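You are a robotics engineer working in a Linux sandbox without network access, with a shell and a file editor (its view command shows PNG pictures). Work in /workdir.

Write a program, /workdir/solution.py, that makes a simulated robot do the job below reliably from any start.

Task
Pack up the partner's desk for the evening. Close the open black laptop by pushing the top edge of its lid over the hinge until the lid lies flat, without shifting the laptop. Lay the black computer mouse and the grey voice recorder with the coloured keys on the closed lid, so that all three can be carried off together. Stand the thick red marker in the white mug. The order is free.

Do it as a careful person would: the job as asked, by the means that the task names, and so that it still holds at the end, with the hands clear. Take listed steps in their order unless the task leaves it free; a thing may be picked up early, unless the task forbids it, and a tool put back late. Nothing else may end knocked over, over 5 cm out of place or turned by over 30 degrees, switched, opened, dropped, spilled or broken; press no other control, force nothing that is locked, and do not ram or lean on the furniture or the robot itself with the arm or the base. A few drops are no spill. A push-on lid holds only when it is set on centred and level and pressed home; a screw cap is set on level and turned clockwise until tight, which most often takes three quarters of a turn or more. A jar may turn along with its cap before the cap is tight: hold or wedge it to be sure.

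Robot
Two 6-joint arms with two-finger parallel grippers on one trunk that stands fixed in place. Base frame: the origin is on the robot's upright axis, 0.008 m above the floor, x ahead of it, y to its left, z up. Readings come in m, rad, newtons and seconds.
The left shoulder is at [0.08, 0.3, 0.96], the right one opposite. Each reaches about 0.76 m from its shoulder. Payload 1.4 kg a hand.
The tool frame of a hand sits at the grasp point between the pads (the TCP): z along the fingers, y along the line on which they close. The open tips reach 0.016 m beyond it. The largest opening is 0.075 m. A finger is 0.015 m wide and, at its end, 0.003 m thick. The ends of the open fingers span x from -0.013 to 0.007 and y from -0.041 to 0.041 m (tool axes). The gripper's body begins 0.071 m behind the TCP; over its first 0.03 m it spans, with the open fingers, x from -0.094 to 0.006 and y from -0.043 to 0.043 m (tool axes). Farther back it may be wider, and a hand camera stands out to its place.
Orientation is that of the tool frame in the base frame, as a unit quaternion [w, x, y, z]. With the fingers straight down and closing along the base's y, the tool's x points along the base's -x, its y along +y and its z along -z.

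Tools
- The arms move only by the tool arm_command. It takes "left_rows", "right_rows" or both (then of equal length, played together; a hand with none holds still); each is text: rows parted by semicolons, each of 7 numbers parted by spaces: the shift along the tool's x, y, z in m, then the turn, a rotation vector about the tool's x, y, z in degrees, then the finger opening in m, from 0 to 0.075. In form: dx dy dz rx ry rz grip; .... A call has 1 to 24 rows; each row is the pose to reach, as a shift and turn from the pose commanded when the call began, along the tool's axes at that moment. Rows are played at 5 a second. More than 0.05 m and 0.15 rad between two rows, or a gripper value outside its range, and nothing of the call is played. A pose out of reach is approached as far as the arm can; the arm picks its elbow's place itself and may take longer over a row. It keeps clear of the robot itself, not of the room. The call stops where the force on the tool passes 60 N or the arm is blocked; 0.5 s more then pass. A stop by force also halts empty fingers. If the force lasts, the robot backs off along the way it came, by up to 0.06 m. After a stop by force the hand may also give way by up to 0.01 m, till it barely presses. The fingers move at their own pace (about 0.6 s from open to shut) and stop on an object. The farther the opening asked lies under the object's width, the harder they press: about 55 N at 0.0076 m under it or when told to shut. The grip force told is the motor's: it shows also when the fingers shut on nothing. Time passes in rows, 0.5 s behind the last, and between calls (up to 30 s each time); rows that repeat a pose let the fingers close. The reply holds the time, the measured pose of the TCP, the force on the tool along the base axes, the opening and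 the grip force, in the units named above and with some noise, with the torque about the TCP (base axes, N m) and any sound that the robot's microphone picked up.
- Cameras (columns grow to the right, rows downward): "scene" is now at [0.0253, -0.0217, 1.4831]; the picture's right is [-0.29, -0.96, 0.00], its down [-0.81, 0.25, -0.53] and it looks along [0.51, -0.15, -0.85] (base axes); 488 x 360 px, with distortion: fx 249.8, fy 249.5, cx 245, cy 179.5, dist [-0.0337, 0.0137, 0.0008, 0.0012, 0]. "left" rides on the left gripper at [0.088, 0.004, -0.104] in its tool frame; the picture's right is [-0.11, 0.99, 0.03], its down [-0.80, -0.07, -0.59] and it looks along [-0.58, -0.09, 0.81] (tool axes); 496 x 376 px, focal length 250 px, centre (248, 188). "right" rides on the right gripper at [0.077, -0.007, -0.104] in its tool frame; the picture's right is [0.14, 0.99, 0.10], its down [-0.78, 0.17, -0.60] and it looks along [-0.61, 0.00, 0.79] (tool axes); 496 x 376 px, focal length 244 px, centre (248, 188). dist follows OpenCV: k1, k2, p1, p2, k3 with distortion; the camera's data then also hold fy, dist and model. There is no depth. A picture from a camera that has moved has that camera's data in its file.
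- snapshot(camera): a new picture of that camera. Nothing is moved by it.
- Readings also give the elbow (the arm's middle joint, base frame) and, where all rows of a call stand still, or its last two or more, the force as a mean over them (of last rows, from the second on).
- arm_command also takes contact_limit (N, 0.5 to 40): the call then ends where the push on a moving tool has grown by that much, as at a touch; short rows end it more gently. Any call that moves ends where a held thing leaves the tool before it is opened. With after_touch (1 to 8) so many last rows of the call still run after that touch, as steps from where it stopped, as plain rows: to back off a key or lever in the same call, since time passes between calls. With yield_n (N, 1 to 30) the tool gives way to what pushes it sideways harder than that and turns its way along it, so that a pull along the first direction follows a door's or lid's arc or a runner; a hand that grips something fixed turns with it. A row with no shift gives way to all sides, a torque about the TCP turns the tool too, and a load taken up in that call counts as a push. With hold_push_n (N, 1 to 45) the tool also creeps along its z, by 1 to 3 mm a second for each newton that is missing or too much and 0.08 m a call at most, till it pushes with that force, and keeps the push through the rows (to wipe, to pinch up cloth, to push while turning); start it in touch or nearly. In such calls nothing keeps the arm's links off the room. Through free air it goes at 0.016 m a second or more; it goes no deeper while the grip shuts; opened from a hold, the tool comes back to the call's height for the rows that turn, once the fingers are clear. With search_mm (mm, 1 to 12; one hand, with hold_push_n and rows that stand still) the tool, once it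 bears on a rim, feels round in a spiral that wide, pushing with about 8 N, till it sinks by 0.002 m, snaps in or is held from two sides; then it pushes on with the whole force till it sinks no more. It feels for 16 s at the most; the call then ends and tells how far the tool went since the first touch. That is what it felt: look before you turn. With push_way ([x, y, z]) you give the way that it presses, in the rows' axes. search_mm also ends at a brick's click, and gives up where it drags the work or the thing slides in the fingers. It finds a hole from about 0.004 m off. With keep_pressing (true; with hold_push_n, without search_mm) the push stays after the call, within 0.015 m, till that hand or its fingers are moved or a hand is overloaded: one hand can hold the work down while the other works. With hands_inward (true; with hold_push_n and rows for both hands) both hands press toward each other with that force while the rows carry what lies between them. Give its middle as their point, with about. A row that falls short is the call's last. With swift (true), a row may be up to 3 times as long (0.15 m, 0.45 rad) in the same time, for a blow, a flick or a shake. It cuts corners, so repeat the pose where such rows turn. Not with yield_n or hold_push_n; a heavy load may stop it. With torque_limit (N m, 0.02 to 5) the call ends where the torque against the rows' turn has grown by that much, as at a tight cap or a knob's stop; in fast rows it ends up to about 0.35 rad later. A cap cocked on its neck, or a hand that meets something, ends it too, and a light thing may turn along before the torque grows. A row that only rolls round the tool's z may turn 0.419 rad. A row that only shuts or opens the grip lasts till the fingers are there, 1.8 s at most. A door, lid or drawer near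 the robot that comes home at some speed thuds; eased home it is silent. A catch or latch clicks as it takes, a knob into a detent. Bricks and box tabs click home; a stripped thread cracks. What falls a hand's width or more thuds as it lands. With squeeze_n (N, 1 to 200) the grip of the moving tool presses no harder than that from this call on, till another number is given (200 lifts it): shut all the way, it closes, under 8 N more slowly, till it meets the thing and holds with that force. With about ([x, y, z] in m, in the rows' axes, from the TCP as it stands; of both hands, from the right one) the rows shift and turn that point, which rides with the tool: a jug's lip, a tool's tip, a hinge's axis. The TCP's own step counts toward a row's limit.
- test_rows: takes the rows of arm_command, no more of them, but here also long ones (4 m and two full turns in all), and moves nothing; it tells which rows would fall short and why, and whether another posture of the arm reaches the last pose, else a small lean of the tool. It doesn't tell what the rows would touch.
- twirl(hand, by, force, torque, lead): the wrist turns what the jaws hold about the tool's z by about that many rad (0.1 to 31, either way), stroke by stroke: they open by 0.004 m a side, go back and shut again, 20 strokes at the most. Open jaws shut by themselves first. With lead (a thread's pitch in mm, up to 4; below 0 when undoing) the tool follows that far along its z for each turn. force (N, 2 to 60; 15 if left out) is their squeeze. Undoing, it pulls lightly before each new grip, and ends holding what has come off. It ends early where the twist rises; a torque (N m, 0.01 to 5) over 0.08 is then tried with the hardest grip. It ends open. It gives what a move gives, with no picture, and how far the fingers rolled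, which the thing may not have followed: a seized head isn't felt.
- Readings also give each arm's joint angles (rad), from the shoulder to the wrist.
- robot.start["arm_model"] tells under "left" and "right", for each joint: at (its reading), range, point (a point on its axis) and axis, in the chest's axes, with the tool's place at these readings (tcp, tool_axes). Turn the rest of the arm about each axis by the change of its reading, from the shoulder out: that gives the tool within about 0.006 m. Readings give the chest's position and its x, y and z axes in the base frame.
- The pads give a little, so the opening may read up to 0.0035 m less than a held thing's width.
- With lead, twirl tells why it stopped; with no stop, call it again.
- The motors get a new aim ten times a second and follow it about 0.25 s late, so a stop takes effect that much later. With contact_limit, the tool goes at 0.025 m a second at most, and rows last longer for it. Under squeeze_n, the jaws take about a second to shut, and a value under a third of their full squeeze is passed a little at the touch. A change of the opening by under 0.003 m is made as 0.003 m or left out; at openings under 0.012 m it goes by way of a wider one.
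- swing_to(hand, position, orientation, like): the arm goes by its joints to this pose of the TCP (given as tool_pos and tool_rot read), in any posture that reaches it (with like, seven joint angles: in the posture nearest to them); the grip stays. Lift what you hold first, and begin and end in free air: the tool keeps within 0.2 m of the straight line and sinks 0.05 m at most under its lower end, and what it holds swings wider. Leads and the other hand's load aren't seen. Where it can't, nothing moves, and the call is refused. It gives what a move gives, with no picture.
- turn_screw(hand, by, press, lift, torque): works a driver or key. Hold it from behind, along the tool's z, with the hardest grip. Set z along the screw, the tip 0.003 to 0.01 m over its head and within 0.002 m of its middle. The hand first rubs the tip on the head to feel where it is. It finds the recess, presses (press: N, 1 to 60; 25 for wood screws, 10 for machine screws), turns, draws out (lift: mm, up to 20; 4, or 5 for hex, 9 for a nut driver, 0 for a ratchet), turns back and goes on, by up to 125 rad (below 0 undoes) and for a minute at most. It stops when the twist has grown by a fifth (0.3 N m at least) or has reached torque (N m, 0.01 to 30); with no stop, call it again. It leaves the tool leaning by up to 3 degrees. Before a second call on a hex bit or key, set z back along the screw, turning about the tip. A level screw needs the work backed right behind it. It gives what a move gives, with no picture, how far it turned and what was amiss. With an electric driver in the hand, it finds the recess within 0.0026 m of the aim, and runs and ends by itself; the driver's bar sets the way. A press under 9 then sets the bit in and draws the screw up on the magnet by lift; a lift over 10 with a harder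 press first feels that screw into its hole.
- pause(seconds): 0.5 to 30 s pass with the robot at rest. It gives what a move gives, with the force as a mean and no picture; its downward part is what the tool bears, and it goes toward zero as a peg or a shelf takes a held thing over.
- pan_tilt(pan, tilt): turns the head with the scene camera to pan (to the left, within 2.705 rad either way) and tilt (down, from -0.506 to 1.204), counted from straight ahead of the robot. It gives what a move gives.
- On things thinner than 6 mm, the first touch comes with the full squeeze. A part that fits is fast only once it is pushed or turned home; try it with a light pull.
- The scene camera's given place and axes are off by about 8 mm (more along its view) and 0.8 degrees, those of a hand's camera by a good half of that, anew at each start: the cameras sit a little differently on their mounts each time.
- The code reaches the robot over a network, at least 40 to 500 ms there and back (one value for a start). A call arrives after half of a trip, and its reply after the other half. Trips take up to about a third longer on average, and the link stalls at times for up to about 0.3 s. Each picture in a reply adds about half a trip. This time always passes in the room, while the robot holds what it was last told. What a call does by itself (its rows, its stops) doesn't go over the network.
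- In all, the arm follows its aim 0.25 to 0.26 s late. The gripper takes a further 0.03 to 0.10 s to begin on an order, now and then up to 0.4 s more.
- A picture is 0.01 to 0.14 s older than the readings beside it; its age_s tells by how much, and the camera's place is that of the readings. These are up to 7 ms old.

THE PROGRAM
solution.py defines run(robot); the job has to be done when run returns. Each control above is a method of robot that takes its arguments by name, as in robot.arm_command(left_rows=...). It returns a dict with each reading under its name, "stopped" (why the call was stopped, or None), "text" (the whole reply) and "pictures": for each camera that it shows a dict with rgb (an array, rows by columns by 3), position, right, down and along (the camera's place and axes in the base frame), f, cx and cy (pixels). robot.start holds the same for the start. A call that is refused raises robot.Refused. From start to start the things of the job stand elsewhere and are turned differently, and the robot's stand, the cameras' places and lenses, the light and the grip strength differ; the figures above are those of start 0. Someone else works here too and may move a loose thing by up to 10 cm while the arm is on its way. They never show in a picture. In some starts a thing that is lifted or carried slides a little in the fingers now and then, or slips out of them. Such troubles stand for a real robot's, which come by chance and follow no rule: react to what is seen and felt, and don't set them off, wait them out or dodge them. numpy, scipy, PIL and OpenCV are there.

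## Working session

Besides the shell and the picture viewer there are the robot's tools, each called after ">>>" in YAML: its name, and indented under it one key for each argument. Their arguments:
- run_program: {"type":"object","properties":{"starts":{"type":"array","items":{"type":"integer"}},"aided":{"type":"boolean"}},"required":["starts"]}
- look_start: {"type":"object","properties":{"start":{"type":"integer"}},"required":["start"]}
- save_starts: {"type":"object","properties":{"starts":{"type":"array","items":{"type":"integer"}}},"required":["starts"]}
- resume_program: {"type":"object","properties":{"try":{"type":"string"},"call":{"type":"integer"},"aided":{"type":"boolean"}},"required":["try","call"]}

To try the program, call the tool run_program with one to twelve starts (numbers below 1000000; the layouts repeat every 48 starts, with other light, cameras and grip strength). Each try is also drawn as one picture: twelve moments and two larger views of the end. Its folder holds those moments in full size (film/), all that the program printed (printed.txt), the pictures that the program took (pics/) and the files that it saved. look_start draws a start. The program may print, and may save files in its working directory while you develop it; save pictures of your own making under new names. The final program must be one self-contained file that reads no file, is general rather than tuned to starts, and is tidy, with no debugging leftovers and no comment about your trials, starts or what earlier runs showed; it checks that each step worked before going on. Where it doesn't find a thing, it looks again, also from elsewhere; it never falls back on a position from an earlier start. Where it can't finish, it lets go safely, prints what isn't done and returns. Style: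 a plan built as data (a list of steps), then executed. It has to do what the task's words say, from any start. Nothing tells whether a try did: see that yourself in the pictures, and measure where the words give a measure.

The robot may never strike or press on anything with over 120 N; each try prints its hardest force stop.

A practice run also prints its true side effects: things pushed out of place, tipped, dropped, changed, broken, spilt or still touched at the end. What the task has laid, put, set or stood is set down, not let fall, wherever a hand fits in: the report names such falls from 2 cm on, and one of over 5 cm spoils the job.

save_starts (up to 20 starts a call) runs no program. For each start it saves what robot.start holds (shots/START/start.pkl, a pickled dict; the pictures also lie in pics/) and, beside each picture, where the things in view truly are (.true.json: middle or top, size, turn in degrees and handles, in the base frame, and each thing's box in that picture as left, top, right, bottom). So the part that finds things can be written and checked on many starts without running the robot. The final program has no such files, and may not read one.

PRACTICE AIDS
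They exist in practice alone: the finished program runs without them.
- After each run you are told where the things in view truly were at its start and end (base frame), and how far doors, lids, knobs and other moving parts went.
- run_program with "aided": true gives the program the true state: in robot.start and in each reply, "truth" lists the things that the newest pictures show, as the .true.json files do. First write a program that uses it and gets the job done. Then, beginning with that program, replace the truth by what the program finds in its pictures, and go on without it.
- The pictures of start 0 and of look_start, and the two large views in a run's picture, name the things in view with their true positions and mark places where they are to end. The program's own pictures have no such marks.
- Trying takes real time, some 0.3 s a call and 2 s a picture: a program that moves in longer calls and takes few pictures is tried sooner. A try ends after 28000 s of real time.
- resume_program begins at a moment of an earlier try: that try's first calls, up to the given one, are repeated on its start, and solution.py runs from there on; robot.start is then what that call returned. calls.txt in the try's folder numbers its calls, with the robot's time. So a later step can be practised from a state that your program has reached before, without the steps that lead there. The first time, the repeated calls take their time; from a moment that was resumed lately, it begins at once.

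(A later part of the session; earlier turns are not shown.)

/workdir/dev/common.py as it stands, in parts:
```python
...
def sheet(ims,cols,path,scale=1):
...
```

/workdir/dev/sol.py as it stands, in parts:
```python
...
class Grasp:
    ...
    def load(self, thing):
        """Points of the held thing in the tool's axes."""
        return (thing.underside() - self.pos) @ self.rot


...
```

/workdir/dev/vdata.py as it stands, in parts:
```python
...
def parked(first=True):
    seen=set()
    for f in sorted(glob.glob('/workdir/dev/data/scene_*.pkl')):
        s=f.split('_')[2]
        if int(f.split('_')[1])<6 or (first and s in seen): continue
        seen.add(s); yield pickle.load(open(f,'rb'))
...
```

```bash
cd /workdir/dev; cat parts/50_planning.py
```

```text
# ---------------------------------------------------------------- planning

OPENINGS = {"mouse": OPEN, "recorder": OPEN, "marker": 0.05}
TIP_GAP = 0.003
RELAY_COST = 2.5


@dataclass
class Grasp:
    """The tool's pose in the axes of a thing, which is counted as heading along yaw."""

    arm: Arm
    yaw: float
    pos: np.ndarray
    rot: np.ndarray

    def tool(self, foot, axes):
        return foot + axes @ self.pos, axes @ self.rot

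    def load(self, thing):
        """Points of the held thing in the tool's axes."""
        return (thing.underside() - self.pos) @ self.rot


def hover_height(thing):
    return thing.size[2] + 0.02


def holds(thing, tilts, leans, shifts):
    """Ways to take a thing across its width: tool positions and axes in the thing's frame, and their costs."""
    tilt, lean, shift = grid(np.radians(tilts), np.radians(leans), shifts).T
    rot = Rotation.from_euler("YX", np.column_stack([-tilt, lean])).as_matrix() @ FINGERS_DOWN
    tips = carry(finger_points(thing.size[1], FINGER[:2]), np.zeros((len(rot), 3)), rot)
    pos = rot[..., 2] * (TIP_GAP - tips[..., 2].min(axis=1) - thing.size[2] / 2)[:, None] / rot[:, 2:, 2]
    pos += np.outer(shift, [1.0, 0.0, 0.0]) + thing.size * UP / 2
    return pos, rot, (tilt / 0.9) ** 2 + (lean / 0.14) ** 2


def pose_cost(arm, pos, rot, opening, solids, floor, lift):
    """The cost of tool poses that are come down to from lift above; infinite where that cannot be done."""
    angles, cost = arm.strain(pos, rot)
    cost = np.maximum(cost, arm.strain(pos + lift * UP, rot)[1])
    able = np.isfinite(cost)
    points, radii = arm.spheres(angles[able], opening)
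    above = (points[..., 2] - radii)[:, len(finger_points(opening, FINGER[:2])):].min(axis=1) - floor
    cost[able] += 4 * shortfall(clearance(points, radii, solids), 0.002, 0.025) + 2 * shortfall(above, 0.006, 0.02)
    return cost


def hold_costs(arm, thing, ways, feet, yaws, solids):
    """The cost of each way to hold the thing (last axis) where it lies at each of the feet and yaws."""
    pos, rot, _ = ways
    axes = frame(yaws)
    return pose_cost(arm, carry(pos, feet, axes), axes[:, None] @ rot, OPENINGS[thing.name], solids,
                     feet[:, 2].max(initial=0.0), hover_height(thing))


def pick_costs(world, arm, thing, ways):
    """The cost of each way to take the thing where it lies, from either end."""
    yaws = thing.yaw + np.array([0.0, np.pi])
    beneath = ["laptop"] if thing.foot[2] > world.desk + 0.01 else []
    solids = world.solids(thing.name, *beneath)
    return hold_costs(arm, thing, ways, np.array([thing.foot] * 2), yaws, solids) + ways[2]


def berths(world, thing, spots, turns, on_lid):
    """Feet and yaws at which the thing would lie free, with their costs; the second half is the first, reversed."""
    index, yaws = grid(range(len(spots)), world.laptop.yaw + np.arange(turns) * np.pi / turns).T
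    feet = spots[index.astype(int)]
    outline = carry(thing.underside(), feet, frame(yaws))
    solids = world.solids(thing.name, *(["laptop"] if on_lid else []))
    cost = 2 * shortfall(clearance(outline + 0.01 * UP, 0.0, solids), 0.015, 0.045)
    if on_lid:
        cost += 4 * shortfall(world.laptop.margin(outline).min(axis=1), 0.012, 0.05)
    free = np.isfinite(cost)
    return np.tile(feet[free], (2, 1)), np.concatenate([yaws[free], yaws[free] + np.pi]), np.tile(cost[free], 2)


def lid_spots(world):
    local = grid(np.linspace(-0.075, 0.075, 7), np.linspace(-0.125, 0.125, 11), [Laptop.SHUT_HEIGHT])
    return carry(local, world.laptop.foot, frame(world.laptop.yaw))


def lid_costs(world, arms, thing, ways):
    """Berths on the lid, and the cost of laying the thing there: by arm, berth and way to hold it."""
    feet, yaws, cost = berths(world, thing, lid_spots(world), 12, True)
    solids = world.solids(thing.name, "laptop")
    return feet, yaws, np.array([hold_costs(arm, thing, ways, feet, yaws, solids) + cost[:, None] for arm in arms])


def crowding(world, arms, thing, feet, yaws, follower):
    """For each berth of the thing, the cost of the best berth that it leaves to the thing that follows."""
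    ways = holds(follower, [0, 20, 40], [0], [0.0])
    other_feet, other_yaws, costs = lid_costs(world, arms, follower, ways)
    costs = (costs + ways[2]).min(axis=(0, 2)).reshape(2, -1).min(axis=0)
    span = replace(follower, size=follower.size + [0.0, 0.02, 0.0]).underside()
    outlines = carry(span, other_feet, frame(other_yaws))[:len(costs)] + 0.01 * UP
    gaps = [clearance(outlines, 0.0, replace(thing, foot=foot, yaw=yaw).solids()) for foot, yaw in zip(feet, yaws)]
    return np.minimum((costs + 2 * shortfall(np.array(gaps), 0.02, 0.045)).min(axis=1), 10.0)


def plan_transfer(world, arms, thing, follower):
    """The next move of a thing toward the lid: a grasp and the foot and yaw to lay it at, or None.

    Where no single grasp serves at both ends, the thing is first laid down on a bare patch of the desk.
    """
    ways = holds(thing, np.arange(-30, 50, 7.5), [-12, -6, 0, 6, 12], [0.0])
    picks = np.array([pick_costs(world, arm, thing, ways) for arm in arms])
    useful = picks.min(axis=(0, 1)) < picks.min() + 2 * RELAY_COST
    if not useful.any():
        return None
    ways, picks = tuple(part[useful] for part in ways), picks[..., useful]
    feet, yaws, costs = lid_costs(world, arms, thing, ways)
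    if follower and len(feet):
        costs += crowding(world, arms, thing, feet, yaws, follower)[:, None]
    if (costs + picks.min(axis=1)[:, None]).min(initial=np.inf) > picks.min() + RELAY_COST:
        later = holds(thing, [0, 20, 40], [0], [0.0])
        lid_feet, lid_yaws, ends = lid_costs(world, arms, thing, later)
        if follower and len(lid_feet):
            ends += crowding(world, arms, thing, lid_feet, lid_yaws, follower)[:, None]
        ends = ends.min(axis=1, initial=np.inf) + later[2]
        stops, stop_yaws, stop_cost = berths(world, thing, world.bare, 6, False)
        solids = world.solids(thing.name)
        onward = np.array([hold_costs(arm, thing, later, stops, stop_yaws, solids) for arm in arms]) + ends[:, None]
        stop_cost += np.tile(onward.min(axis=(0, 2)).reshape(2, -1).min(axis=0), 2)
        stop_cost += RELAY_COST + np.linalg.norm(stops - thing.foot, axis=1)
        best = np.argsort(stop_cost)[:200]
        stops, stop_yaws, stop_cost = stops[best], stop_yaws[best], stop_cost[best]
        relays = np.array([hold_costs(arm, thing, ways, stops, stop_yaws, solids) for arm in arms])
        feet, yaws = np.concatenate([feet, stops]), np.concatenate([yaws, stop_yaws])
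        costs = np.concatenate([costs, relays + stop_cost[:, None]], axis=1)
    costs = costs + picks.min(axis=1)[:, None]
    if not np.isfinite(costs).any():
        return None
    hand, berth, way = np.unravel_index(costs.argmin(), costs.shape)
    end = picks[hand, :, way].argmin()
    DEBUG('transfer cost', costs.min(), 'pick', picks[hand, end, way], 'best pick', picks.min())
    return Grasp(arms[hand], thing.yaw + end * np.pi, ways[0][way], ways[1][way]), feet[berth], yaws[berth]


def standing_poses(mug, marker):
    """Frames of a marker that stands in the mug with its front end up, and their costs."""
    yaw, lean = grid(np.radians(np.arange(0, 360, 10)), np.radians([0, 8, 16])).T
    axes = frame(yaw) @ Rotation.from_euler("Y", lean[:, None] - np.pi / 2).as_matrix()
    middle = mug.foot + UP * (0.008 + 0.045 * np.cos(lean))[:, None] + axes[..., 0] * (marker.size[0] / 2 - 0.045)
    return middle - axes[..., 2] * marker.size[2] / 2, axes, ((lean - 0.14) / 0.25) ** 2


def standing_costs(world, arm, marker, pos, rot):
    """The cost of each standing pose (first axis) with each way to hold the marker."""
    feet, axes, cost = standing_poses(world.things["mug"], marker)
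    return cost[:, None] + pose_cost(arm, carry(pos, feet, axes), axes[:, None] @ rot, 0.035,
                                     world.solids("marker"), world.desk, world.things["mug"].size[2] + 0.02)


def plan_marker_grasp(world, arms, marker):
    """A grasp near one end of the lying marker with which it can then be stood in the mug, or None."""
    pos, rot, cost = holds(marker, np.arange(-30, 50, 7.5), [-12, -6, 0, 6, 12], [-0.042, 0.042])
    ends = frame(np.pi * (pos[:, 0] < 0))
    ways = (ends @ pos[..., None])[..., 0], ends @ rot, cost
    picks = np.array([pick_costs(world, arm, marker, ways) for arm in arms])
    costs = picks + np.array([standing_costs(world, arm, marker, *ways[:2]).min(axis=0) for arm in arms])[:, None]
    if not np.isfinite(costs).any():
        return None
    hand, end, way = np.unravel_index(costs.argmin(), costs.shape)
    DEBUG('marker cost', costs.min(), 'pick', picks[hand, end, way])
    return Grasp(arms[hand], marker.yaw + end * np.pi, ways[0][way], ways[1][way])


def route(world, arm, goal, load=None, ignore=()):
    """Postures that take the hand and the points of its load to the goal, rising or drawing in as little as may be."""
    solids = world.solids(*ignore) + arm.other.solids()
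    postures = np.array([arm.aim, goal])
    ends, rots = arm.kin.pose(postures)
    reaches = np.linalg.norm((ends - arm.kin.base)[:, :2], axis=1)
    best, best_excess = None, -0.02
    for rise, tuck in sorted(grid([0.0, 0.015, 0.03, 0.05, 0.08, 0.11, 0.15, 0.19, 0.24, 0.3, 0.36], [0.0, 0.1, 0.2]), key=sum):
        detours = (np.outer(np.maximum(ends[:, 2].min() + rise - ends[:, 2], 0), UP)
                   - np.maximum(reaches - max(reaches.max() - tuck, 0.3), 0)[:, None] * heading(postures[:, 0]))
        up, down = (arm.within_reach(np.linspace(pos, pos + detour, 2 + int(np.linalg.norm(detour) / 0.03)), rot)
                    for pos, rot, detour in zip(ends, rots, detours))
        pos, rot = arm.kin.pose(np.linspace(up[-1], down[-1], 3 + int(np.abs(up[-1] - down[-1]).max() / 0.07)))
        pos[:, 2] = np.linspace(pos[0, 2], pos[-1, 2], len(pos))
        path = np.vstack([up[:-1], arm.within_reach(pos, rot), down[-2::-1]])
        pos, rot = arm.kin.pose(path)
        points, radii = arm.spheres(path, arm.width)
        gap = np.minimum(clearance(points, radii, solids), (points[..., 2] - radii).min(axis=1) - world.desk)
        if load is not None:
            points = carry(load, pos, rot)
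            gap = np.minimum(gap, np.minimum(clearance(points, 0.0, solids), points[..., 2].min(axis=1) - world.desk) + 0.012)
        way = np.r_[0.0, np.cumsum(np.linalg.norm(np.diff(pos, axis=0), axis=1))]
        wanted = np.minimum(0.035, np.minimum(gap[0] + 0.15 * way, gap[-1] + 0.15 * (way[-1] - way)) - 0.008)
        excess = (gap - wanted).min()
        if excess >= 0:
            return path
        if excess > best_excess + 0.002 and gap.min() >= min(0.005, gap[0], gap[-1]) - 0.002:
            best, best_excess = path, excess
    if best is None:
        raise Setback(f"no clear way for the {arm.side} arm")
    return best


def way_out(world, arm):
    """The level shift of the hand after which it can rise most freely."""
    pos, rot = arm.kin.pose(arm.aim)
    far, way = grid([0.0, 0.03, 0.06, 0.1, 0.15], np.radians(np.arange(0, 360, 15))).T
    shifts = far[:, None] * heading(way)
    level = pos + np.linspace(shifts / 4, shifts, 4)
    path = np.concatenate([level, np.linspace(level[-1], level[-1] + 0.18 * UP, 7)])
    gaps = np.minimum(clearance(*arm.spheres(arm.within_reach(path, rot), arm.width), world.solids()), 0.04)
    able = (far == 0) | (arm.kin.solve(level[-1], rot)[1] > 0)
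    return shifts[np.where(able, gaps.min(axis=0) + gaps[4:].min(axis=0) - 0.1 * far, -1.0).argmax()]


def aimed(arm, target, pitch, side, roll):
    """Tool axes for the given wrist angles, with the arm turned so that the fingertips meet the target."""
    angles = np.stack(np.broadcast_arrays(0.0, 0.0, 0.0, pitch, side, roll), axis=-1)
    rot = arm.kin.pose(angles)[1]
    offset = target - arm.kin.base
    aside = (rot @ (TIP - arm.kin.wrist_in_tool))[..., 1] / np.hypot(offset[..., 0], offset[..., 1])
    return frame(np.arctan2(offset[..., 1], offset[..., 0]) - np.arcsin(np.clip(aside, -1, 1))) @ rot


def tips_grip(free, rot, caution):
    """Whether shut fingertips grip a surface: end on or on their side they do, on their smooth bevel they skid."""
    x, y, z = np.moveaxis(np.abs(free[..., None, :] @ rot)[..., 0, :], -1, 0)
    return (z > 0.83 + 0.04 * caution) | ((y > 0.78 + 0.04 * caution) & (x < 0.3))


def cramp(arm, postures, forces):
    """A cost for pushes whose aim, which lies beyond the touch, comes so near the trunk that it is cut short."""
    aims = postures + (arm.kin.levers(postures)[0] @ forces[..., None])[..., 0] / STIFFNESS
    return 4 * shortfall(clearance(*arm.spheres(aims, 0.0), [TRUNK]), -0.1, 0.03)


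def lid_contact(laptop, angle, edge, rot, caution):
    """Where the shut fingers bear on the lid at a point of its top edge.

    Fingers that reach over the edge bear on it with their side, the others with their tips just inside it.
    Gives the tool's position, the direction in which it comes free, and the angle between the fingers and the lid.
    """
    radial, along, back = laptop.lid_axes(angle).T
    edge = edge + back * laptop.LID / 2
    free = unit(np.cross(along, rot[..., 2]))
    onward = np.cross(free, along)
    slant = np.arctan2(dot(free, radial), dot(free, back))
    overlap = np.interp(slant, [0.0, 0.6], [0.034 - 0.007 * caution, 0.038 + 0.006 * caution])[:, None]
    sections = interp1d(FINGER[:, 0], FINGER, axis=0)(np.linspace(FINGER[0, 0], FINGER[3, 0], 10))
    points = carry(finger_points(0.0, sections), -rot @ TIP, rot)
    depths = np.where(dot(points, onward[:, None]) > -overlap, dot(points, free[:, None]), 1.0)
    bearing = depths.min(axis=1)[:, None] * free - overlap * onward
    lowest_tip = dot(points[:, :4], back).min(axis=1)
    over = lowest_tip > dot(bearing, back)
    slant = over * np.maximum(slant + (depths[:, :4].min(axis=1) - depths.min(axis=1)) / overlap[:, 0], 0)
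    with_side = edge - bearing - 0.012 * np.sin(slant)[:, None] ** 2 * free
    with_tip = edge - overlap * radial - lowest_tip[:, None] * back
    return np.where(over[:, None], with_side, with_tip) - rot @ TIP, np.where(over[:, None], free, back), slant


@dataclass
class BaseHold:
    """An arm's posture with its fingertips on the palm rest, and the lid's angle at which it must leave."""

    cost: float
    arm: Arm
    posture: np.ndarray
    until: float
    force: float
    lever: float
    grip: float


@dataclass
class LidPush:
    """An arm's postures above the lid's top edge, behind it and along its arc, with the push's lean to the hinge."""

    cost: float
    arm: Arm
    above: np.ndarray
    behind: np.ndarray
    arc: np.ndarray
    path: np.ndarray
    leans: np.ndarray
    hold: BaseHold


def hinge_capacity(laptop, angle, leans, most, held=0.0, lever=0.0, grip=0.0):
    """The stiffest hinge (N at the edge) that pushes of at most so much turn before the laptop slides or tips."""
    weight, friction = 11.0, 0.33
    ahead, down = np.sin(angle - leans), np.cos(angle - leans)
    height, behind = laptop.HINGE[2] + laptop.LENGTH * np.sin(angle), laptop.LENGTH * (1 - np.cos(angle))
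    sliding = (np.abs(ahead) - friction * down) / (friction * (weight + held) + grip * held)
    tipping = (ahead * height - down * behind) / (weight * 0.15 + held * lever)
    return np.maximum(np.cos(leans), 0) / (np.maximum(sliding, 0) ** 4 + np.maximum(tipping, 0) ** 4 + most ** -4.0) ** 0.25


def plan_base_hold(world, arm, place, caution):
    """How an arm holds the laptop down between its keys and its front, leaning away from the lid; or None."""
    laptop = world.laptop
    forward, pitch, side, roll = grid([0.055, 0.075], np.radians(np.arange(15, 91, 3)), np.linspace(-0.8, 0.8, 9),
                                      np.linspace(-1.6, 1.6, 9)).T
    spots = carry(np.outer(forward, [1, 0, 0]) + [0.0, place, laptop.BASE], laptop.foot, frame(laptop.yaw))
    rot = aimed(arm, spots, pitch, side, roll)
    costs = pose_cost(arm, spots - rot @ TIP, rot, 0.0, world.solids("laptop"), world.desk + laptop.BASE, 0.03)
    costs += 0.1 * side ** 2 + 0.03 * roll ** 2 + 15 * forward + 5 * abs(place)
    spots, rot, forward, costs = (part[np.isfinite(costs)] for part in (spots, rot, forward, costs))
    if not len(costs):
        return None
    pos = spots - rot @ TIP
    postures = arm.within_reach(np.array([pos, pos + 0.015 * UP]), rot)
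    grip = np.where(tips_grip(UP, rot, caution), 0.55, 0.0)
    ways = -UP - np.outer(grip, heading(laptop.yaw))
    force = 0.92 * arm.most_force(postures[0], ways[:, None])[:, 0]
    costs += cramp(arm, postures[0], 20 * ways)
    points, radii = arm.spheres(postures, 0.0)
    costs += (15 / force) ** 2
    overhead = Solid(laptop.foot + frame(laptop.yaw) @ [0.03, place, 0.35], np.eye(3), 0.15 * UP)
    costs += shortfall(clearance(points[0], radii, [overhead]), -0.05, 0.16) * 3
    until, free = np.full(len(pos), np.inf), np.ones(len(pos), bool)
    for angle in np.arange(laptop.angle - 12 * DEG, 36 * DEG, -4 * DEG):
        free &= clearance(points, radii, replace(laptop, angle=angle).solids()[1:]).min(axis=0) > 0.022
        until[free] = angle
    capacity = np.minimum(hinge_capacity(laptop, laptop.angle, 50 * DEG, 40.0, force, laptop.DEPTH / 2 - forward, grip),
                          hinge_capacity(laptop, np.minimum(until, 2.0), 24 * DEG, 40.0))
    costs += 2 * until + 3 * (24 / (capacity + 6)) ** 3 - grip
    best = costs.argmin()
    if np.isfinite(costs[best]):
        return BaseHold(costs[best], arm, postures[0, best], until[best], force[best],
                        laptop.DEPTH / 2 - forward[best], grip[best])
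    return None


def cheapest_path(states, costs):
    """Of the states at each stage, those that make the cheapest smooth path, and its cost."""
    total, trail = costs[0], []
    for before, after, cost in zip(states, states[1:], costs[1:]):
        steps = total[:, None] + 4 * ((before[:, None] - after) ** 2).sum(axis=-1)
        trail.append(steps.argmin(axis=0))
        total = steps.min(axis=0) + cost
    picks = [total.argmin()]
    for choices in trail[::-1]:
        picks.insert(0, choices[picks[0]])
    return picks, total.min() / len(costs)


def plan_lid_push(world, arm, place, hold, caution):
    """The best way to push the lid shut at a place along its top edge, or None."""
    laptop, stages = world.laptop, []
    wrists = grid(np.radians(np.arange(99, 2, -3.0)), np.linspace(-0.8, 0.8, 9), np.linspace(-1.6, 1.6, 9))
    fingers = len(finger_points(0.0, FINGER[:4]))
    end = hold.until if hold else 0.0
    arc = np.linspace(laptop.angle, end, 2 + int((laptop.angle - end) / (7 * DEG)))
    for angle in arc:
        radial, along, back = laptop.lid_axes(angle).T
        edge = laptop.hinge + laptop.LENGTH * radial + place * along
        rot = aimed(arm, edge, *wrists.T)
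        pos, free, slant = lid_contact(laptop, angle, edge, rot, caution)
        postures, cost = arm.strain(pos, rot)
        if not stages:
            cost = np.maximum(cost, arm.strain(pos + 0.035 * free, rot)[1])
        cost += 10 * shortfall(np.linalg.norm(np.cross(along, rot[..., 2]), axis=-1), 0.6, 0.9)
        able = np.isfinite(cost)
        if not able.any():
            return None
        postures, rot, free, slant = postures[able], rot[able], free[able], slant[able]
        cost = 0.2 * cost[able] + wrists[able] ** 2 @ [0.0, 0.05, 0.02]
        points, radii = arm.spheres(postures, 0.0)
        gap = np.minimum(clearance(points, radii, world.solids("laptop")),
                         clearance(points[:, fingers:], radii[fingers:], replace(laptop, angle=angle).solids()) + 0.02)
        held = (hold.force, hold.lever, hold.grip) if hold else ()
        if hold:
            others, other_radii = hold.arm.spheres(hold.posture, 0.0)
            apart = np.linalg.norm(points[:, radii > 0.01, None] - others[other_radii > 0.01], axis=-1)
            gap = np.minimum(gap, apart.min(axis=(1, 2)) - 0.14)
        grip = np.where(slant > 0, 36 - 8 * caution, 24 * tips_grip(free, rot, caution)) * DEG
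        leans = slant[:, None] + np.outer(grip, np.linspace(-1, 1, 7))
        ways = -np.cos(leans)[..., None] * back - np.sin(leans)[..., None] * radial
        capacity = hinge_capacity(laptop, angle, leans, arm.most_force(postures, ways), *held)
        cost += 3 * shortfall(gap, -0.02, 0.04) + (24 / (capacity.max(axis=1) + 6)) ** 3
        chosen = np.arange(len(leans)), capacity.argmax(axis=1)
        cost += cramp(arm, postures, 20 * ways[chosen]) + 0.15 * (grip < 10 * DEG)
        leans = np.maximum(leans[chosen], 0.0)
        best = np.argsort(cost)[:400]
        stages.append([part[best] for part in (wrists[able], cost, postures, free, leans, capacity.max(axis=1))])
    states, costs, *parts = zip(*stages)
    picks, cost = cheapest_path(states, costs)
    if not np.isfinite(cost):
        return None
    path, frees, leans, caps = (np.array([stage[pick] for stage, pick in zip(part, picks)]) for part in parts)
    pos, rot = arm.kin.pose(path[0])
    behind = pos + 0.035 * frees[0]
    top = laptop.hinge[2] + laptop.LENGTH * np.sin(laptop.angle)
    above = behind + UP * max(top + 0.04 - (behind + rot @ TIP)[2], 0.01)
    fine = np.linspace(laptop.angle, end, 8 * len(arc) - 7)
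    path = interp1d(arc, path, axis=0)(fine)
    leans = np.minimum(interp1d(arc, leans)(fine), interp1d(arc, ndimage.minimum_filter1d(leans, 3) + 10 * DEG)(fine))
    push = LidPush(cost, arm, *arm.within_reach(np.array([above, behind]), rot), fine, path, leans, hold)
    push.caps = caps
    return push


def plan_shutting(world, arms, caution=0):
    """The push that shuts the lid; where the other hand gets there, it holds the base in line with the push."""
    pushes = []
    for arm, other in (arms, arms[::-1]):
        for place in (-0.135, -0.08, 0.08, 0.135):
            hold = plan_base_hold(world, other, place, caution)
            pushes.append(hold and plan_lid_push(world, arm, place, hold, caution))
    pushes = list(filter(None, pushes)) or list(filter(None, (plan_lid_push(world, arm, place, None, caution)
                                                              for arm in arms for place in (-0.13, 0.0, 0.13))))
    if not pushes:
        raise Setback("the lid's top edge is out of reach")
    return min(pushes, key=lambda push: push.cost + (0.1 * push.hold.cost if push.hold else 0.0))
```

```bash
cd /workdir/dev; cat parts/60_steps.py; cat eyes_truth.py truth.py tail.py build.py
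```

```text
# ---------------------------------------------------------------- the steps


class Job:
    """The steps of the job, each of which checks its own outcome."""

    def __init__(self, robot):
        self.robot = robot
        self.arms = [Arm(robot, "left"), Arm(robot, "right")]
        self.arms[0].other, self.arms[1].other = self.arms[::-1]
        self.eyes = Eyes(robot, self.arms)
        self.world = None

    def move(self, arm, posture, load=None, ignore=()):
        arm.follow(route(self.world, arm, posture, load, ignore), pace=0.04 if load is None else 0.025)

    def travel(self, arm, pos, rot, load=None, ignore=()):
        self.move(arm, arm.within_reach(pos, rot), load, ignore)

    def survey(self):
        for arm in self.arms:
            if np.abs(arm.aim - arm.rest).max() > 0.1:
                self.move(arm, arm.rest)
        self.world = self.eyes.survey(self.world)

    def clear_view(self):
        for arm in self.arms:
            arm.anchor()
            arm.follow([arm.rest])
        self.survey()

    def hold_base(self, hold, push):
        """Presses the palm rest down, and back against the level push on the lid."""
        down = min(8 + 1.5 * push, hold.force)
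        hold.arm.bear(hold.posture, -down * UP - min(0.6 * push, hold.grip * down) * heading(self.world.laptop.yaw))
        if np.linalg.norm((hold.arm.pos - hold.arm.kin.pose(hold.posture)[0])[:2]) > 0.03:
            raise Setback("the hand on the palm rest has slid")
        DEBUG('   held', np.round((hold.arm.pos - hold.arm.kin.pose(hold.posture)[0]) * 1000), np.round(hold.arm.push, 1))

    def leave_base(self, hold):
        arm = hold.arm
        arm.relax()
        arm.glide(0.03 * UP)
        arm.glide(way_out(self.world, arm))
        self.move(arm, arm.rest)

    def push_lid(self, push):
        """Takes the edge along its arc with just the force that it needs, to the arc's end or until it stands."""
        arm, hold, laptop = push.arm, push.hold, self.world.laptop
        track, rots = arm.kin.pose(push.path)
        free = unit(arm.kin.pose(push.behind)[0] - track[0])
        arm.bear(push.path[0], -3 * free, pace=0.012)
        miss = np.clip(dot(arm.pos - track[0], free), -0.02, 0.035) * free[2]
        track += np.outer(np.clip(1 + (push.arc - laptop.angle) / 1.3, 0, 1), miss * UP)
        DEBUG('miss', miss)
        at, lead, need, met, stalls = 0, 0, 0.0, 0.0, 0
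        for _ in range(70):
            goal, home = min(at + lead, len(track) - 1), push.arc[at] < 12 * DEG
            axes = laptop.lid_axes(push.arc[goal])
            astray = (arm.pos - track[at]) @ axes * [1, 1, 0]
            lean = min(push.leans[goal], 58 * DEG) * np.interp(astray[0], [-0.022, -0.012], [0, 1])
            inward = np.maximum((need + 2.5) * np.tan([0.9 * lean, lean]), 25 * (lean - 38 * DEG))
            if np.linalg.norm(astray) > 0.055:
                raise Setback("the fingers slipped off the lid")
            back_on_track = axes.T @ arm.stiffness @ axes @ (np.clip(astray, -0.006, 0.006) - astray)
            force = axes @ (np.clip(back_on_track, -6, 6) * [1, 1, 0] - [inward[0], 0.0, need + 2.5])
            ahead = dot(force, heading(laptop.yaw))
            if hold and abs(ahead - met) > 3:
                met = ahead
                self.hold_base(hold, met)
            before = arm.pos
            arm.bear(arm.within_reach(before + track[goal] - track[at], rots[goal]), force,
                     (inward[0] - inward[1]) * axes[:, 0], pace=0.006 if home else 0.02)
            stalls = stalls + 1 if dot(before - arm.pos, axes[:, 2]) < 0.0025 else 0
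            need = max(-dot(arm.push, axes[:, 2]), need + 2.0 if stalls else 0.0)
            reached = np.linalg.norm(track - arm.pos, axis=1).argmin()
            at, lead = reached, int(np.clip(reached - at - 1, 1, 4))
            laptop.angle = push.arc[at]
            DEBUG('lid', round(push.arc[at] / DEG), np.round(astray[:2] * 1000), np.round(arm.push @ axes), stalls, self.eyes.lid(arm))
            if hold and at >= len(track) - 3 or home and stalls >= 3 and need > 12 or need > 34:
                return

    def leave_lid(self, push):
        arm, hold = push.arm, push.hold
        arm.relax()
        arm.glide(0.03 * unit(UP + self.world.laptop.lid_axes(self.world.laptop.angle)[:, 2]))
        arm.glide(0.04 * UP)
        self.move(arm, arm.rest)
        if hold:
            self.leave_base(hold)

    def shut_lid(self):
        caution = 0
        for _ in range(4):
            angle = self.world.laptop.angle
            if angle < 2 * DEG:
                return
            push = plan_shutting(self.world, self.arms, min(caution, 2))
            arm, hold = push.arm, push.hold
            DEBUG('plan', arm.side, push.cost, hold and np.round([hold.force, hold.until / DEG, hold.grip], 2))
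            arm.grip = 0.0
            self.move(arm, push.above)
            try:
                if hold:
                    pos, rot = hold.arm.kin.pose(hold.posture)
                    hold.arm.grip = 0.0
                    self.travel(hold.arm, pos + 0.03 * UP, rot)
                    hold.arm.settle(pos + 0.025 * UP, rot, 0.004)
                    hold.arm.glide(-0.025 * UP)
                    self.hold_base(hold, 0.0)
                arm.follow([push.behind], pace=0.02)
                self.push_lid(push)
            except Setback as setback:
                print(setback)
            self.leave_lid(push)
            DEBUG('end', self.eyes.lid(arm))
            self.survey()
            caution += self.world.laptop.angle > angle - 15 * DEG

    def pick(self, grasp, thing):
        arm, lift = grasp.arm, hover_height(thing)
        arm.set_grip(OPENINGS[thing.name])
        pos, rot = grasp.tool(thing.foot, frame(grasp.yaw))
        self.travel(arm, pos + (lift + 0.03) * UP, rot)
        self.eyes.peek(arm)
        arm.glide(-0.03 * UP)
        arm.settle(pos + lift * UP, rot)
        DEBUG('hover', (arm.pos - pos - lift * UP) * 1000)
        self.eyes.peek(arm)
        arm.glide(-(lift - 0.008) * UP)
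        arm.settle(pos, rot, rounds=2)
        DEBUG('down', (arm.pos - pos) * 1000, arm.reply[arm.side + '_force'])
        self.eyes.peek(arm)
        arm.set_grip(0.0)
        DEBUG('grip', arm.width)
        arm.glide(0.045 * UP)
        DEBUG('lifted', arm.width)
        self.eyes.peek(arm)

    def lay_on_lid(self, name, follower):
        for _ in range(3):
            thing = self.world.things[name]
            if thing.foot[2] > self.world.desk + 0.01:
                return
            plan = plan_transfer(self.world, self.arms, thing, self.world.things.get(follower))
            if plan is None:
                self.drag(thing)
                self.survey()
                continue
            grasp, foot, yaw = plan
            arm = grasp.arm
            self.pick(grasp, thing)
            pos, rot = grasp.tool(foot, frame(yaw))
            self.travel(arm, pos + 0.025 * UP, rot, grasp.load(thing), [name])
            DEBUG('sink', arm.sink(0.04), (arm.pos - pos) * 1000, arm.reply[arm.side + '_force'], arm.width)
            arm.set_grip(OPEN)
            arm.glide((hover_height(thing) + 0.02) * UP)
            self.survey()
            DEBUG('laid', (self.world.things[name].foot - foot) * 1000)

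    def drag(self, thing):
        arm = min(self.arms, key=lambda arm: np.linalg.norm(thing.foot - arm.kin.base))
        top = thing.foot + thing.size * UP
        pitch, side, roll = grid(np.radians(np.arange(10, 91, 2.5)), [-0.4, 0, 0.4], np.linspace(-1.6, 1.6, 9)).T
        rot = aimed(arm, top, pitch, side, roll)
        cost = pose_cost(arm, top - rot @ TIP, rot, 0.0, self.world.solids(thing.name), self.world.desk, 0.03) - 3 * pitch
        rot = rot[cost.argmin()]
        DEBUG('drag', arm.side, cost.min(), pitch[cost.argmin()], roll[cost.argmin()])
        arm.set_grip(0.0)
        self.travel(arm, top - rot @ TIP + 0.03 * UP, rot)
        arm.settle(top - rot @ TIP + 0.025 * UP, rot)
        self.eyes.peek(arm)
        DEBUG('sink', arm.sink(0.04), (arm.pos + rot @ TIP - top) * 1000, arm.reply[arm.side + '_force'])
        for _ in range(4):
            arm.glide(-0.025 * heading(arm.aim[0]), pace=0.008)
            DEBUG('dragged', (arm.pos + rot @ TIP - top) * 1000, arm.reply[arm.side + '_force'], self.eyes.now(arm).things[thing.name].foot - thing.foot)
        self.eyes.peek(arm)
        arm.glide(0.06 * UP)

    def stand_marker(self):
        marker, mug = self.world.things["marker"], self.world.things["mug"]
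        grasp = plan_marker_grasp(self.world, self.arms, marker)
        arm = grasp.arm
        self.pick(grasp, marker)
        feet, axes, _ = standing_poses(mug, marker)
        best = standing_costs(self.world, arm, marker, grasp.pos[None], grasp.rot[None]).argmin()
        pos, rot = grasp.tool(feet[best], axes[best])
        self.travel(arm, pos + (mug.size[2] + 0.02) * UP, rot, grasp.load(marker), ["marker"])
        arm.settle(pos + (mug.size[2] + 0.02) * UP, rot, 0.004)
        self.eyes.peek(arm)
        self.eyes.survey(self.world)
        arm.glide(-mug.size[2] * UP)
        DEBUG('sink', arm.sink(0.025), (arm.pos - pos) * 1000, arm.reply[arm.side + '_force'], arm.width)
        self.eyes.peek(arm)
        arm.set_grip(0.035)
        arm.glide(0.06 * unit(UP - rot[:, 2]))
        self.survey()


PLAN = [("clear_view",), ("shut_lid",), ("lay_on_lid", "recorder", "mouse"), ("lay_on_lid", "mouse", None), ("stand_marker",)]


def run(robot):
    job = Job(robot)
    for name, *args in PLAN:
        DEBUG(name, args)
        try:
            getattr(job, name)(*args)
        except Setback as setback:
            print(setback)
            for arm in sorted(job.arms, key=lambda arm: -arm.pos[2]):
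                arm.relax()
                arm.glide(0.05 * UP)
                arm.anchor()
            job.survey()


class Eyes:
    def __init__(self, robot, arms):
        self.robot = robot; self.T = {t['name']: t for t in robot.start['truth']}; self.l0 = true_world(self.T).laptop

    def survey(self, world):
        if world is None:
            self.robot.pan_tilt(pan=0.0, tilt=0.95)
        r = self.robot.snapshot(camera='scene'); self.T.update({t['name']: t for t in r['truth']})
        w = true_world(self.T)
        g = grid(np.arange(0.3, 0.6, 0.03), np.arange(-0.3, 0.4, 0.03), [w.desk])
        w.bare = world.bare if world else g[g[:, 0] > w.things['recorder'].foot[0] - 0.02]
        return w

    def now(self, arm):
        self.T.update({t['name']: t for t in arm.reply['truth']}); return true_world(self.T)

    def lid(self, arm):
        l = self.now(arm).laptop; return round(l.angle / DEG, 1), np.round((l.foot[:2] - self.l0.foot[:2]) * 1000).tolist(), round((l.yaw - self.l0.yaw) / DEG), self.T['partner laptop'].get('tilt')

    def peek(self, arm):
        self.robot.snapshot(camera=arm.side)


def true_world(T):
    desk = T['mug']['foot_top_z'][0] if 'mug' in T else T['partner laptop']['foot_top_z'][0]
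    w = World(desk)
    t = T['partner laptop']
    w.laptop = Laptop(np.array([*t['centre'][:2], desk]), (t['yaw'] - 90) * DEG, T['partner laptop lid']['now'] * DEG)
    for n, k in [('mouse', 'computer mouse'), ('recorder', 'voice recorder'), ('marker', 'marker'), ('mug', 'mug')]:
        if k not in T: continue
        t = T[k]; foot = np.array([*t['centre'][:2], t['foot_top_z'][0]]); yaw = t['yaw'] * DEG; size = np.array(SIZES[n])
        if n in ('mouse', 'recorder'): yaw += np.pi / 2; size = np.array(t['size'])[[1, 0, 2]]
        if n == 'mug': foot = foot - 0.019 * heading(yaw)
        w.things[n] = Thing(n, foot, yaw, size)
    return w


def DEBUG(*a):
    print('  #', *[np.round(x, 4) if isinstance(x, (float, np.ndarray)) else x for x in a])


_run = run


def run(robot):
    import pickle, traceback
    log = [('start', {}, robot.start)]

    class Logged:
        Refused, start = robot.Refused, robot.start

        def __getattr__(self, name):
            def call(**kw):
                reply = getattr(robot, name)(**kw)
                log.append((name, kw, reply))
                extra = [l for l in reply['text'].splitlines() if not l.startswith(('left_', 'right_', 'left joints', 'right joints', 'chest', 'head', 'time', 'taken', 'truth', 'stops so'))]
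                if extra and name != 'test_rows': DEBUG('call', len(log) - 1, extra)
                return reply
            return call
    import io, contextlib, sys
    buf = io.StringIO()
    try:
        with contextlib.redirect_stdout(buf):
            try:
                _run(Logged())
            except Exception:
                print(traceback.format_exc()[-900:])
    finally:
        open('debug.txt', 'w').write(buf.getvalue())
        print(''.join(l for l in buf.getvalue().splitlines(True) if not l.startswith('  #')), end='')
        pickle.dump(log, open('log.pkl', 'wb'))
import glob,sys,re
mode=sys.argv[1] if len(sys.argv)>1 else 'dev'
src=''.join(open(f).read() for f in sorted(glob.glob('/workdir/dev/parts/*.py')))
if mode=='final':
    src=''.join(l for l in src.splitlines(True) if not l.strip().startswith('DEBUG('))
    open('/workdir/solution.py','w').write(src)
else:
    src+=open('/workdir/dev/tail.py').read()
    open('/workdir/dev/sol.py','w').write(src)
    for extra in sys.argv[2:]: src+=open(extra).read()
    open('/workdir/solution.py','w').write(src)
```

```bash
cd /workdir/dev; cat common.py vdata.py vt1.py collect.py feas.py dbg.sh; ls data | head -100 | tr '\n' ' '; ls /workdir/runs | tr '\n' ' '
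```

```text
import pickle, json, numpy as np, cv2, os
def load(s):
    d=pickle.load(open(f'/workdir/shots/{s}/start.pkl','rb'))
    T={}
    for c in ['left','right','scene']:
        for t in json.load(open(f'/workdir/shots/{s}/pics/000_{c}.true.json'))['things']:
            T[t['name']]=t
    return d,T
def starts():
    return sorted(int(x) for x in os.listdir('/workdir/shots'))
def sheet(ims,cols,path,scale=1):
    h=max(i.shape[0] for i in ims); w=max(i.shape[1] for i in ims)
    rows=(len(ims)+cols-1)//cols
    S=np.zeros((rows*h,cols*w,3),np.uint8)
    for k,i in enumerate(ims):
        if i.ndim==2: i=np.dstack([i]*3)
        S[k//cols*h:k//cols*h+i.shape[0],k%cols*w:k%cols*w+i.shape[1]]=i
    if scale!=1: S=cv2.resize(S,None,fx=scale,fy=scale,interpolation=cv2.INTER_CUBIC)
    cv2.imwrite(path,S[:,:,::-1])
from scipy.spatial.transform import Rotation
from scipy.optimize import least_squares
import itertools
np.set_printoptions(precision=4,suppress=True,linewidth=160)
def rotm(q): return Rotation.from_quat(q,scalar_first=True).as_matrix()
def proj(c,P,dp=np.zeros(3),w=np.zeros(3)):
    A=np.array([c['right'],c['down'],c['along']])@Rotation.from_rotvec(w).as_matrix().T
    q=(np.asarray(P)-c['position']-dp)@A.T; x=q[...,0]/q[...,2];y=q[...,1]/q[...,2]
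    if 'dist' in c:
        k1,k2,p1,p2,k3=c['dist'];r=x*x+y*y;g=1+k1*r+k2*r*r
        x,y=x*g+2*p1*x*y+p2*(r+2*x*x),y*g+p1*(r+2*y*y)+2*p2*x*y
    return np.stack([c['cx']+c['f']*x,c['cy']+c.get('fy',c['f'])*y],-1)
def corners(t):
    return np.array(list(itertools.product([-.5,.5],repeat=3)))*t['size']@Rotation.from_euler('z',t['yaw'],degrees=True).as_matrix().T+t['centre']
def truecam(c,things):
    H,W=c['rgb'].shape[:2]
    def res(x):
        out=[]
        for t in things:
            if 'box' not in t: continue
            b=np.array(t['box'],float); ok=(b>[0,0,0,0])&(b<[W-1,H-1,W-1,H-1])
            if t['name'] in('mug','marker','computer mouse','voice recorder','mobile phone'):
                u=proj(c,corners(t),x[:3],x[3:]); out+=list((np.r_[u.min(0),u.max(0)]-b)[ok])
            elif t['name'].endswith('key') and ok.all():
                out+=list(proj(c,t['centre'],x[:3],x[3:])-(b[:2]+b[2:])/2)
        return np.r_[out,x[:3]/0.03]
    r=least_squares(res,np.zeros(6),loss='soft_l1'); return r.x,np.sqrt(np.mean(r.fun**2)),len(r.fun)-3
from common import *
import glob
def parked(first=True):
    seen=set()
    for f in sorted(glob.glob('/workdir/dev/data/scene_*.pkl')):
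        s=f.split('_')[2]
        if int(f.split('_')[1])<6 or (first and s in seen): continue
        seen.add(s); yield pickle.load(open(f,'rb'))
def shots(which=None):
    for s in which or starts():
        d,T=load(s); yield dict(pic=d['pictures']['scene'],T=T,start=d,reply=d,name='shot%d'%s)
from vdata import *
import sol,time,sys
from sol import *
exec(open('truth.py').read())
out=[];ims=[]
sol.DEBUG=lambda *a: out.append('('+' '.join('%.2f'%x for x in np.hstack(a[1:])[:2])+')')
f=lambda v:'%d,%d'%tuple(np.round(v[:2]*1000))
for d in (parked() if len(sys.argv)<2 else shots()):
    w=true_world(d['T']); t=time.time(); out.clear()
    v=View(d['pic'],desk_map(w.desk)[30:140:3,50:-50:3].reshape(-1,3),2)
    L=find_laptop(v,w.desk,None)
    out.append('L '+(f(L.foot-w.laptop.foot)+' %.1f %.1f'%(wrap(L.yaw-w.laptop.yaw)/DEG,(L.angle-w.laptop.angle)/DEG) if L else 'none')+' |')
    if L: v.blank(L.solids())
    for n in ('recorder','mouse','marker'):
        th,q=find_thing(v,n,w.desk,lambda p:w.laptop.margin(p)<0); tt=w.things[n]
        if th and n=='recorder': v.blank(th.solids())
        out.append((f(th.foot-tt.foot)+' %.0f'%(wrap(th.yaw-tt.yaw,np.pi)/DEG)+(' s%.2f'%(th.size[1]/tt.size[1]) if n=='mouse' else '') if th else 'none')+' |')
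    m=find_mug(v,w.desk,lambda p:w.laptop.margin(p)<0); out.append(f(m.foot-w.things['mug'].foot)+' %.0f/%.0f'%(wrap(m.yaw-w.things['mug'].yaw)/DEG,w.things['mug'].yaw/DEG) if m else 'none')
    print(d['name'][4:].split('_')[0].replace('start',''),'%.0fs'%(time.time()-t),*out,flush=True)
# collects scene / hand snapshots with truth from run logs into data/*.pkl
from common import *
import glob,os
os.makedirs('data',exist_ok=True)
for f in sorted(glob.glob('/workdir/runs/*/log.pkl')):
    run=f.split('/')[-2]
    if os.path.exists('data/'+run+'.done'): continue
    try: log=pickle.load(open(f,'rb'))
    except Exception as e: print(run,e); continue
    if not isinstance(log[0],tuple) or len(log[0])<3 or 'truth' not in log[0][2]: continue
    T={}; last=log[0][2]; start={k:v for k,v in last.items() if k not in('truth','text')}
    start['pictures']={k:{a:b for a,b in p.items() if a!='rgb'} for k,p in start['pictures'].items()}
    for i,(n,kw,r) in enumerate(log):
        T.update({t['name']:t for t in r.get('truth',[])})
        if 'left_tool_pos' in r: last=r
        if n=='snapshot':
            c=kw['camera']
            pickle.dump(dict(pic=r['pictures'][c],T=dict(T),start=start,reply={k:v for k,v in last.items() if k not in('pictures','truth','text')},name='%s_%03d'%(run,i)),open('data/%s_%s_%03d.pkl'%(c,run,i),'wb'))
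    open('data/'+run+'.done','w')
from common import *
import sol,time,sys
from sol import *
exec(open('truth.py').read())
class Rb: pass
def setup(s):
    d,T=load(s); r=Rb(); r.start=d
    arms=[Arm(r,'left'),Arm(r,'right')]; w=true_world(T)
    g=grid(np.arange(0.3,0.7,0.03),np.arange(-0.3,0.4,0.03),[w.desk])
    w.bare=g[g[:,0]>min(w.things['recorder'].foot[0],w.things['marker'].foot[0])-0.02]
    return arms,w
def desc(g):
    z=g.rot[:,2]; return '%s tilt %.0f lean %.0f'%(g.arm.side,np.degrees(np.arctan2(z[0],-z[2])),np.degrees(np.arcsin(z[1])))
if __name__=='__main__':
  out=[]
  sol.DEBUG=lambda *a: out.append(' '.join('%.1f'%x for x in a if not isinstance(x,str)))
  for s in [int(a) for a in sys.argv[1:]] or starts():
    arms,w=setup(s); w.laptop.angle=0; t=time.time(); out.clear()
    for n,f in [('recorder','mouse'),('mouse',None)]:
        for i in range(3):
            p=plan_transfer(w,arms,w.things[n],w.things.get(f))
            if p is None: out.append(n+' NONE |'); break
            g,foot,yaw=p; w.things[n]=replace(w.things[n],foot=foot,yaw=yaw)
            out.append(n[:3]+' '+desc(g)+(' |' if foot[2]>w.desk+0.01 else ' RELAY'))
            if foot[2]>w.desk+0.01: break
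    g=plan_marker_grasp(w,arms,w.things['marker']); out.append('mar '+(desc(g) if g else 'NONE'))
    print(s,'%.0fs'%(time.time()-t),' '.join(out),flush=True)
#!/bin/bash
cut -c4-190 /workdir/runs/$1/debug.txt | sed 's/  */ /g;s/np.float64//g;s/\.0\([],]\)/\1/g;s/\[ /[/g;s/array//g'
006_start2.done 006_start4.done 006_start6.done 006_start8.done 007_start10.done 007_start19.done 007_start3.done 007_start33.done 007_start4.done 007_start8.done 008_start10.done 008_start16.done 008_start2.done 008_start4.done 008_start52.done 009_start0.done 009_start1.done 009_start10.done 009_start16.done 009_start4.done 009_start7.done 009_start8.done 009_start9.done 010_start16.done 010_start4.done 010_start7.done 010_start8.done 010_start9.done 011_start7.done 012_start7.done 013_start7.done 014_start15.done 014_start16.done 014_start4.done 014_start7.done 014_start8.done 014_start9.done 015_start15.done 015_start16.done 015_start4.done 015_start7.done 016_start15.done 016_start16.done 016_start4.done 016_start7.done 017_start4.done 018_start9.done 019_start15.done 019_start16.done 019_start2.done 019_start33.done 019_start4.done 019_start7.done 019_start8.done 019_start9.done 020_start7.done 021_start7.done 022_start15.done 022_start16.done 022_start2.done 022_start4.done 022_start7.done 022_start9.done 023_start15.done 023_start16.done 023_start19.done 023_start4.done left_006_start2_060.pkl left_006_start2_074.pkl left_006_start2_084.pkl left_006_start2_094.pkl left_006_start2_104.pkl left_006_start2_116.pkl left_006_start4_027.pkl left_006_start4_030.pkl left_006_start4_033.pkl left_006_start4_036.pkl left_006_start4_053.pkl left_006_start4_057.pkl left_006_start4_060.pkl left_006_start4_063.pkl left_006_start4_083.pkl left_006_start4_086.pkl left_006_start4_089.pkl left_006_start4_092.pkl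 left_006_start4_096.pkl left_006_start4_107.pkl left_006_start6_061.pkl left_006_start6_070.pkl left_006_start6_107.pkl left_006_start6_110.pkl left_006_start6_114.pkl left_006_start6_117.pkl left_006_start6_121.pkl left_006_start6_130.pkl right_006_start2_032.pkl right_006_start2_035.pkl right_006_start2_039.pkl right_006_start2_042.pkl right_006_start6_030.pkl 002_start1 004_start0 005_start29 006_start2 006_start4 006_start6 006_start8 007_start10 007_start19 007_start3 007_start33 007_start4 007_start8 008_start10 008_start16 008_start2 008_start4 008_start52 009_start0 009_start1 009_start10 009_start16 009_start4 009_start7 009_start8 009_start9 010_start16 010_start4 010_start7 010_start8 010_start9 011_start7 012_start7 013_start7 014_start15 014_start16 014_start4 014_start7 014_start8 014_start9 015_start15 015_start16 015_start4 015_start7 016_start15 016_start16 016_start4 016_start7 017_start4 018_start9 019_start15 019_start16 019_start2 019_start33 019_start4 019_start7 019_start8 019_start9 020_start7 021_start7 022_start15 022_start16 022_start2 022_start4 022_start7 022_start9 023_start15 023_start16 023_start19 023_start4 
```

```bash
cd /workdir/dev; cat > sh1.py <<'E'
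from vdata import *
ims=[d['pic']['rgb'] for d in parked()][:9]
sheet(ims,3,'/tmp/a.png')
import glob
fs=sorted(glob.glob('data/left_006_start4*.pkl'))[:12]
sheet([pickle.load(open(f,'rb'))['pic']['rgb'] for f in fs],4,'/tmp/b.png',0.8)
E
python3 sh1.py
```

```text
(no output)
```

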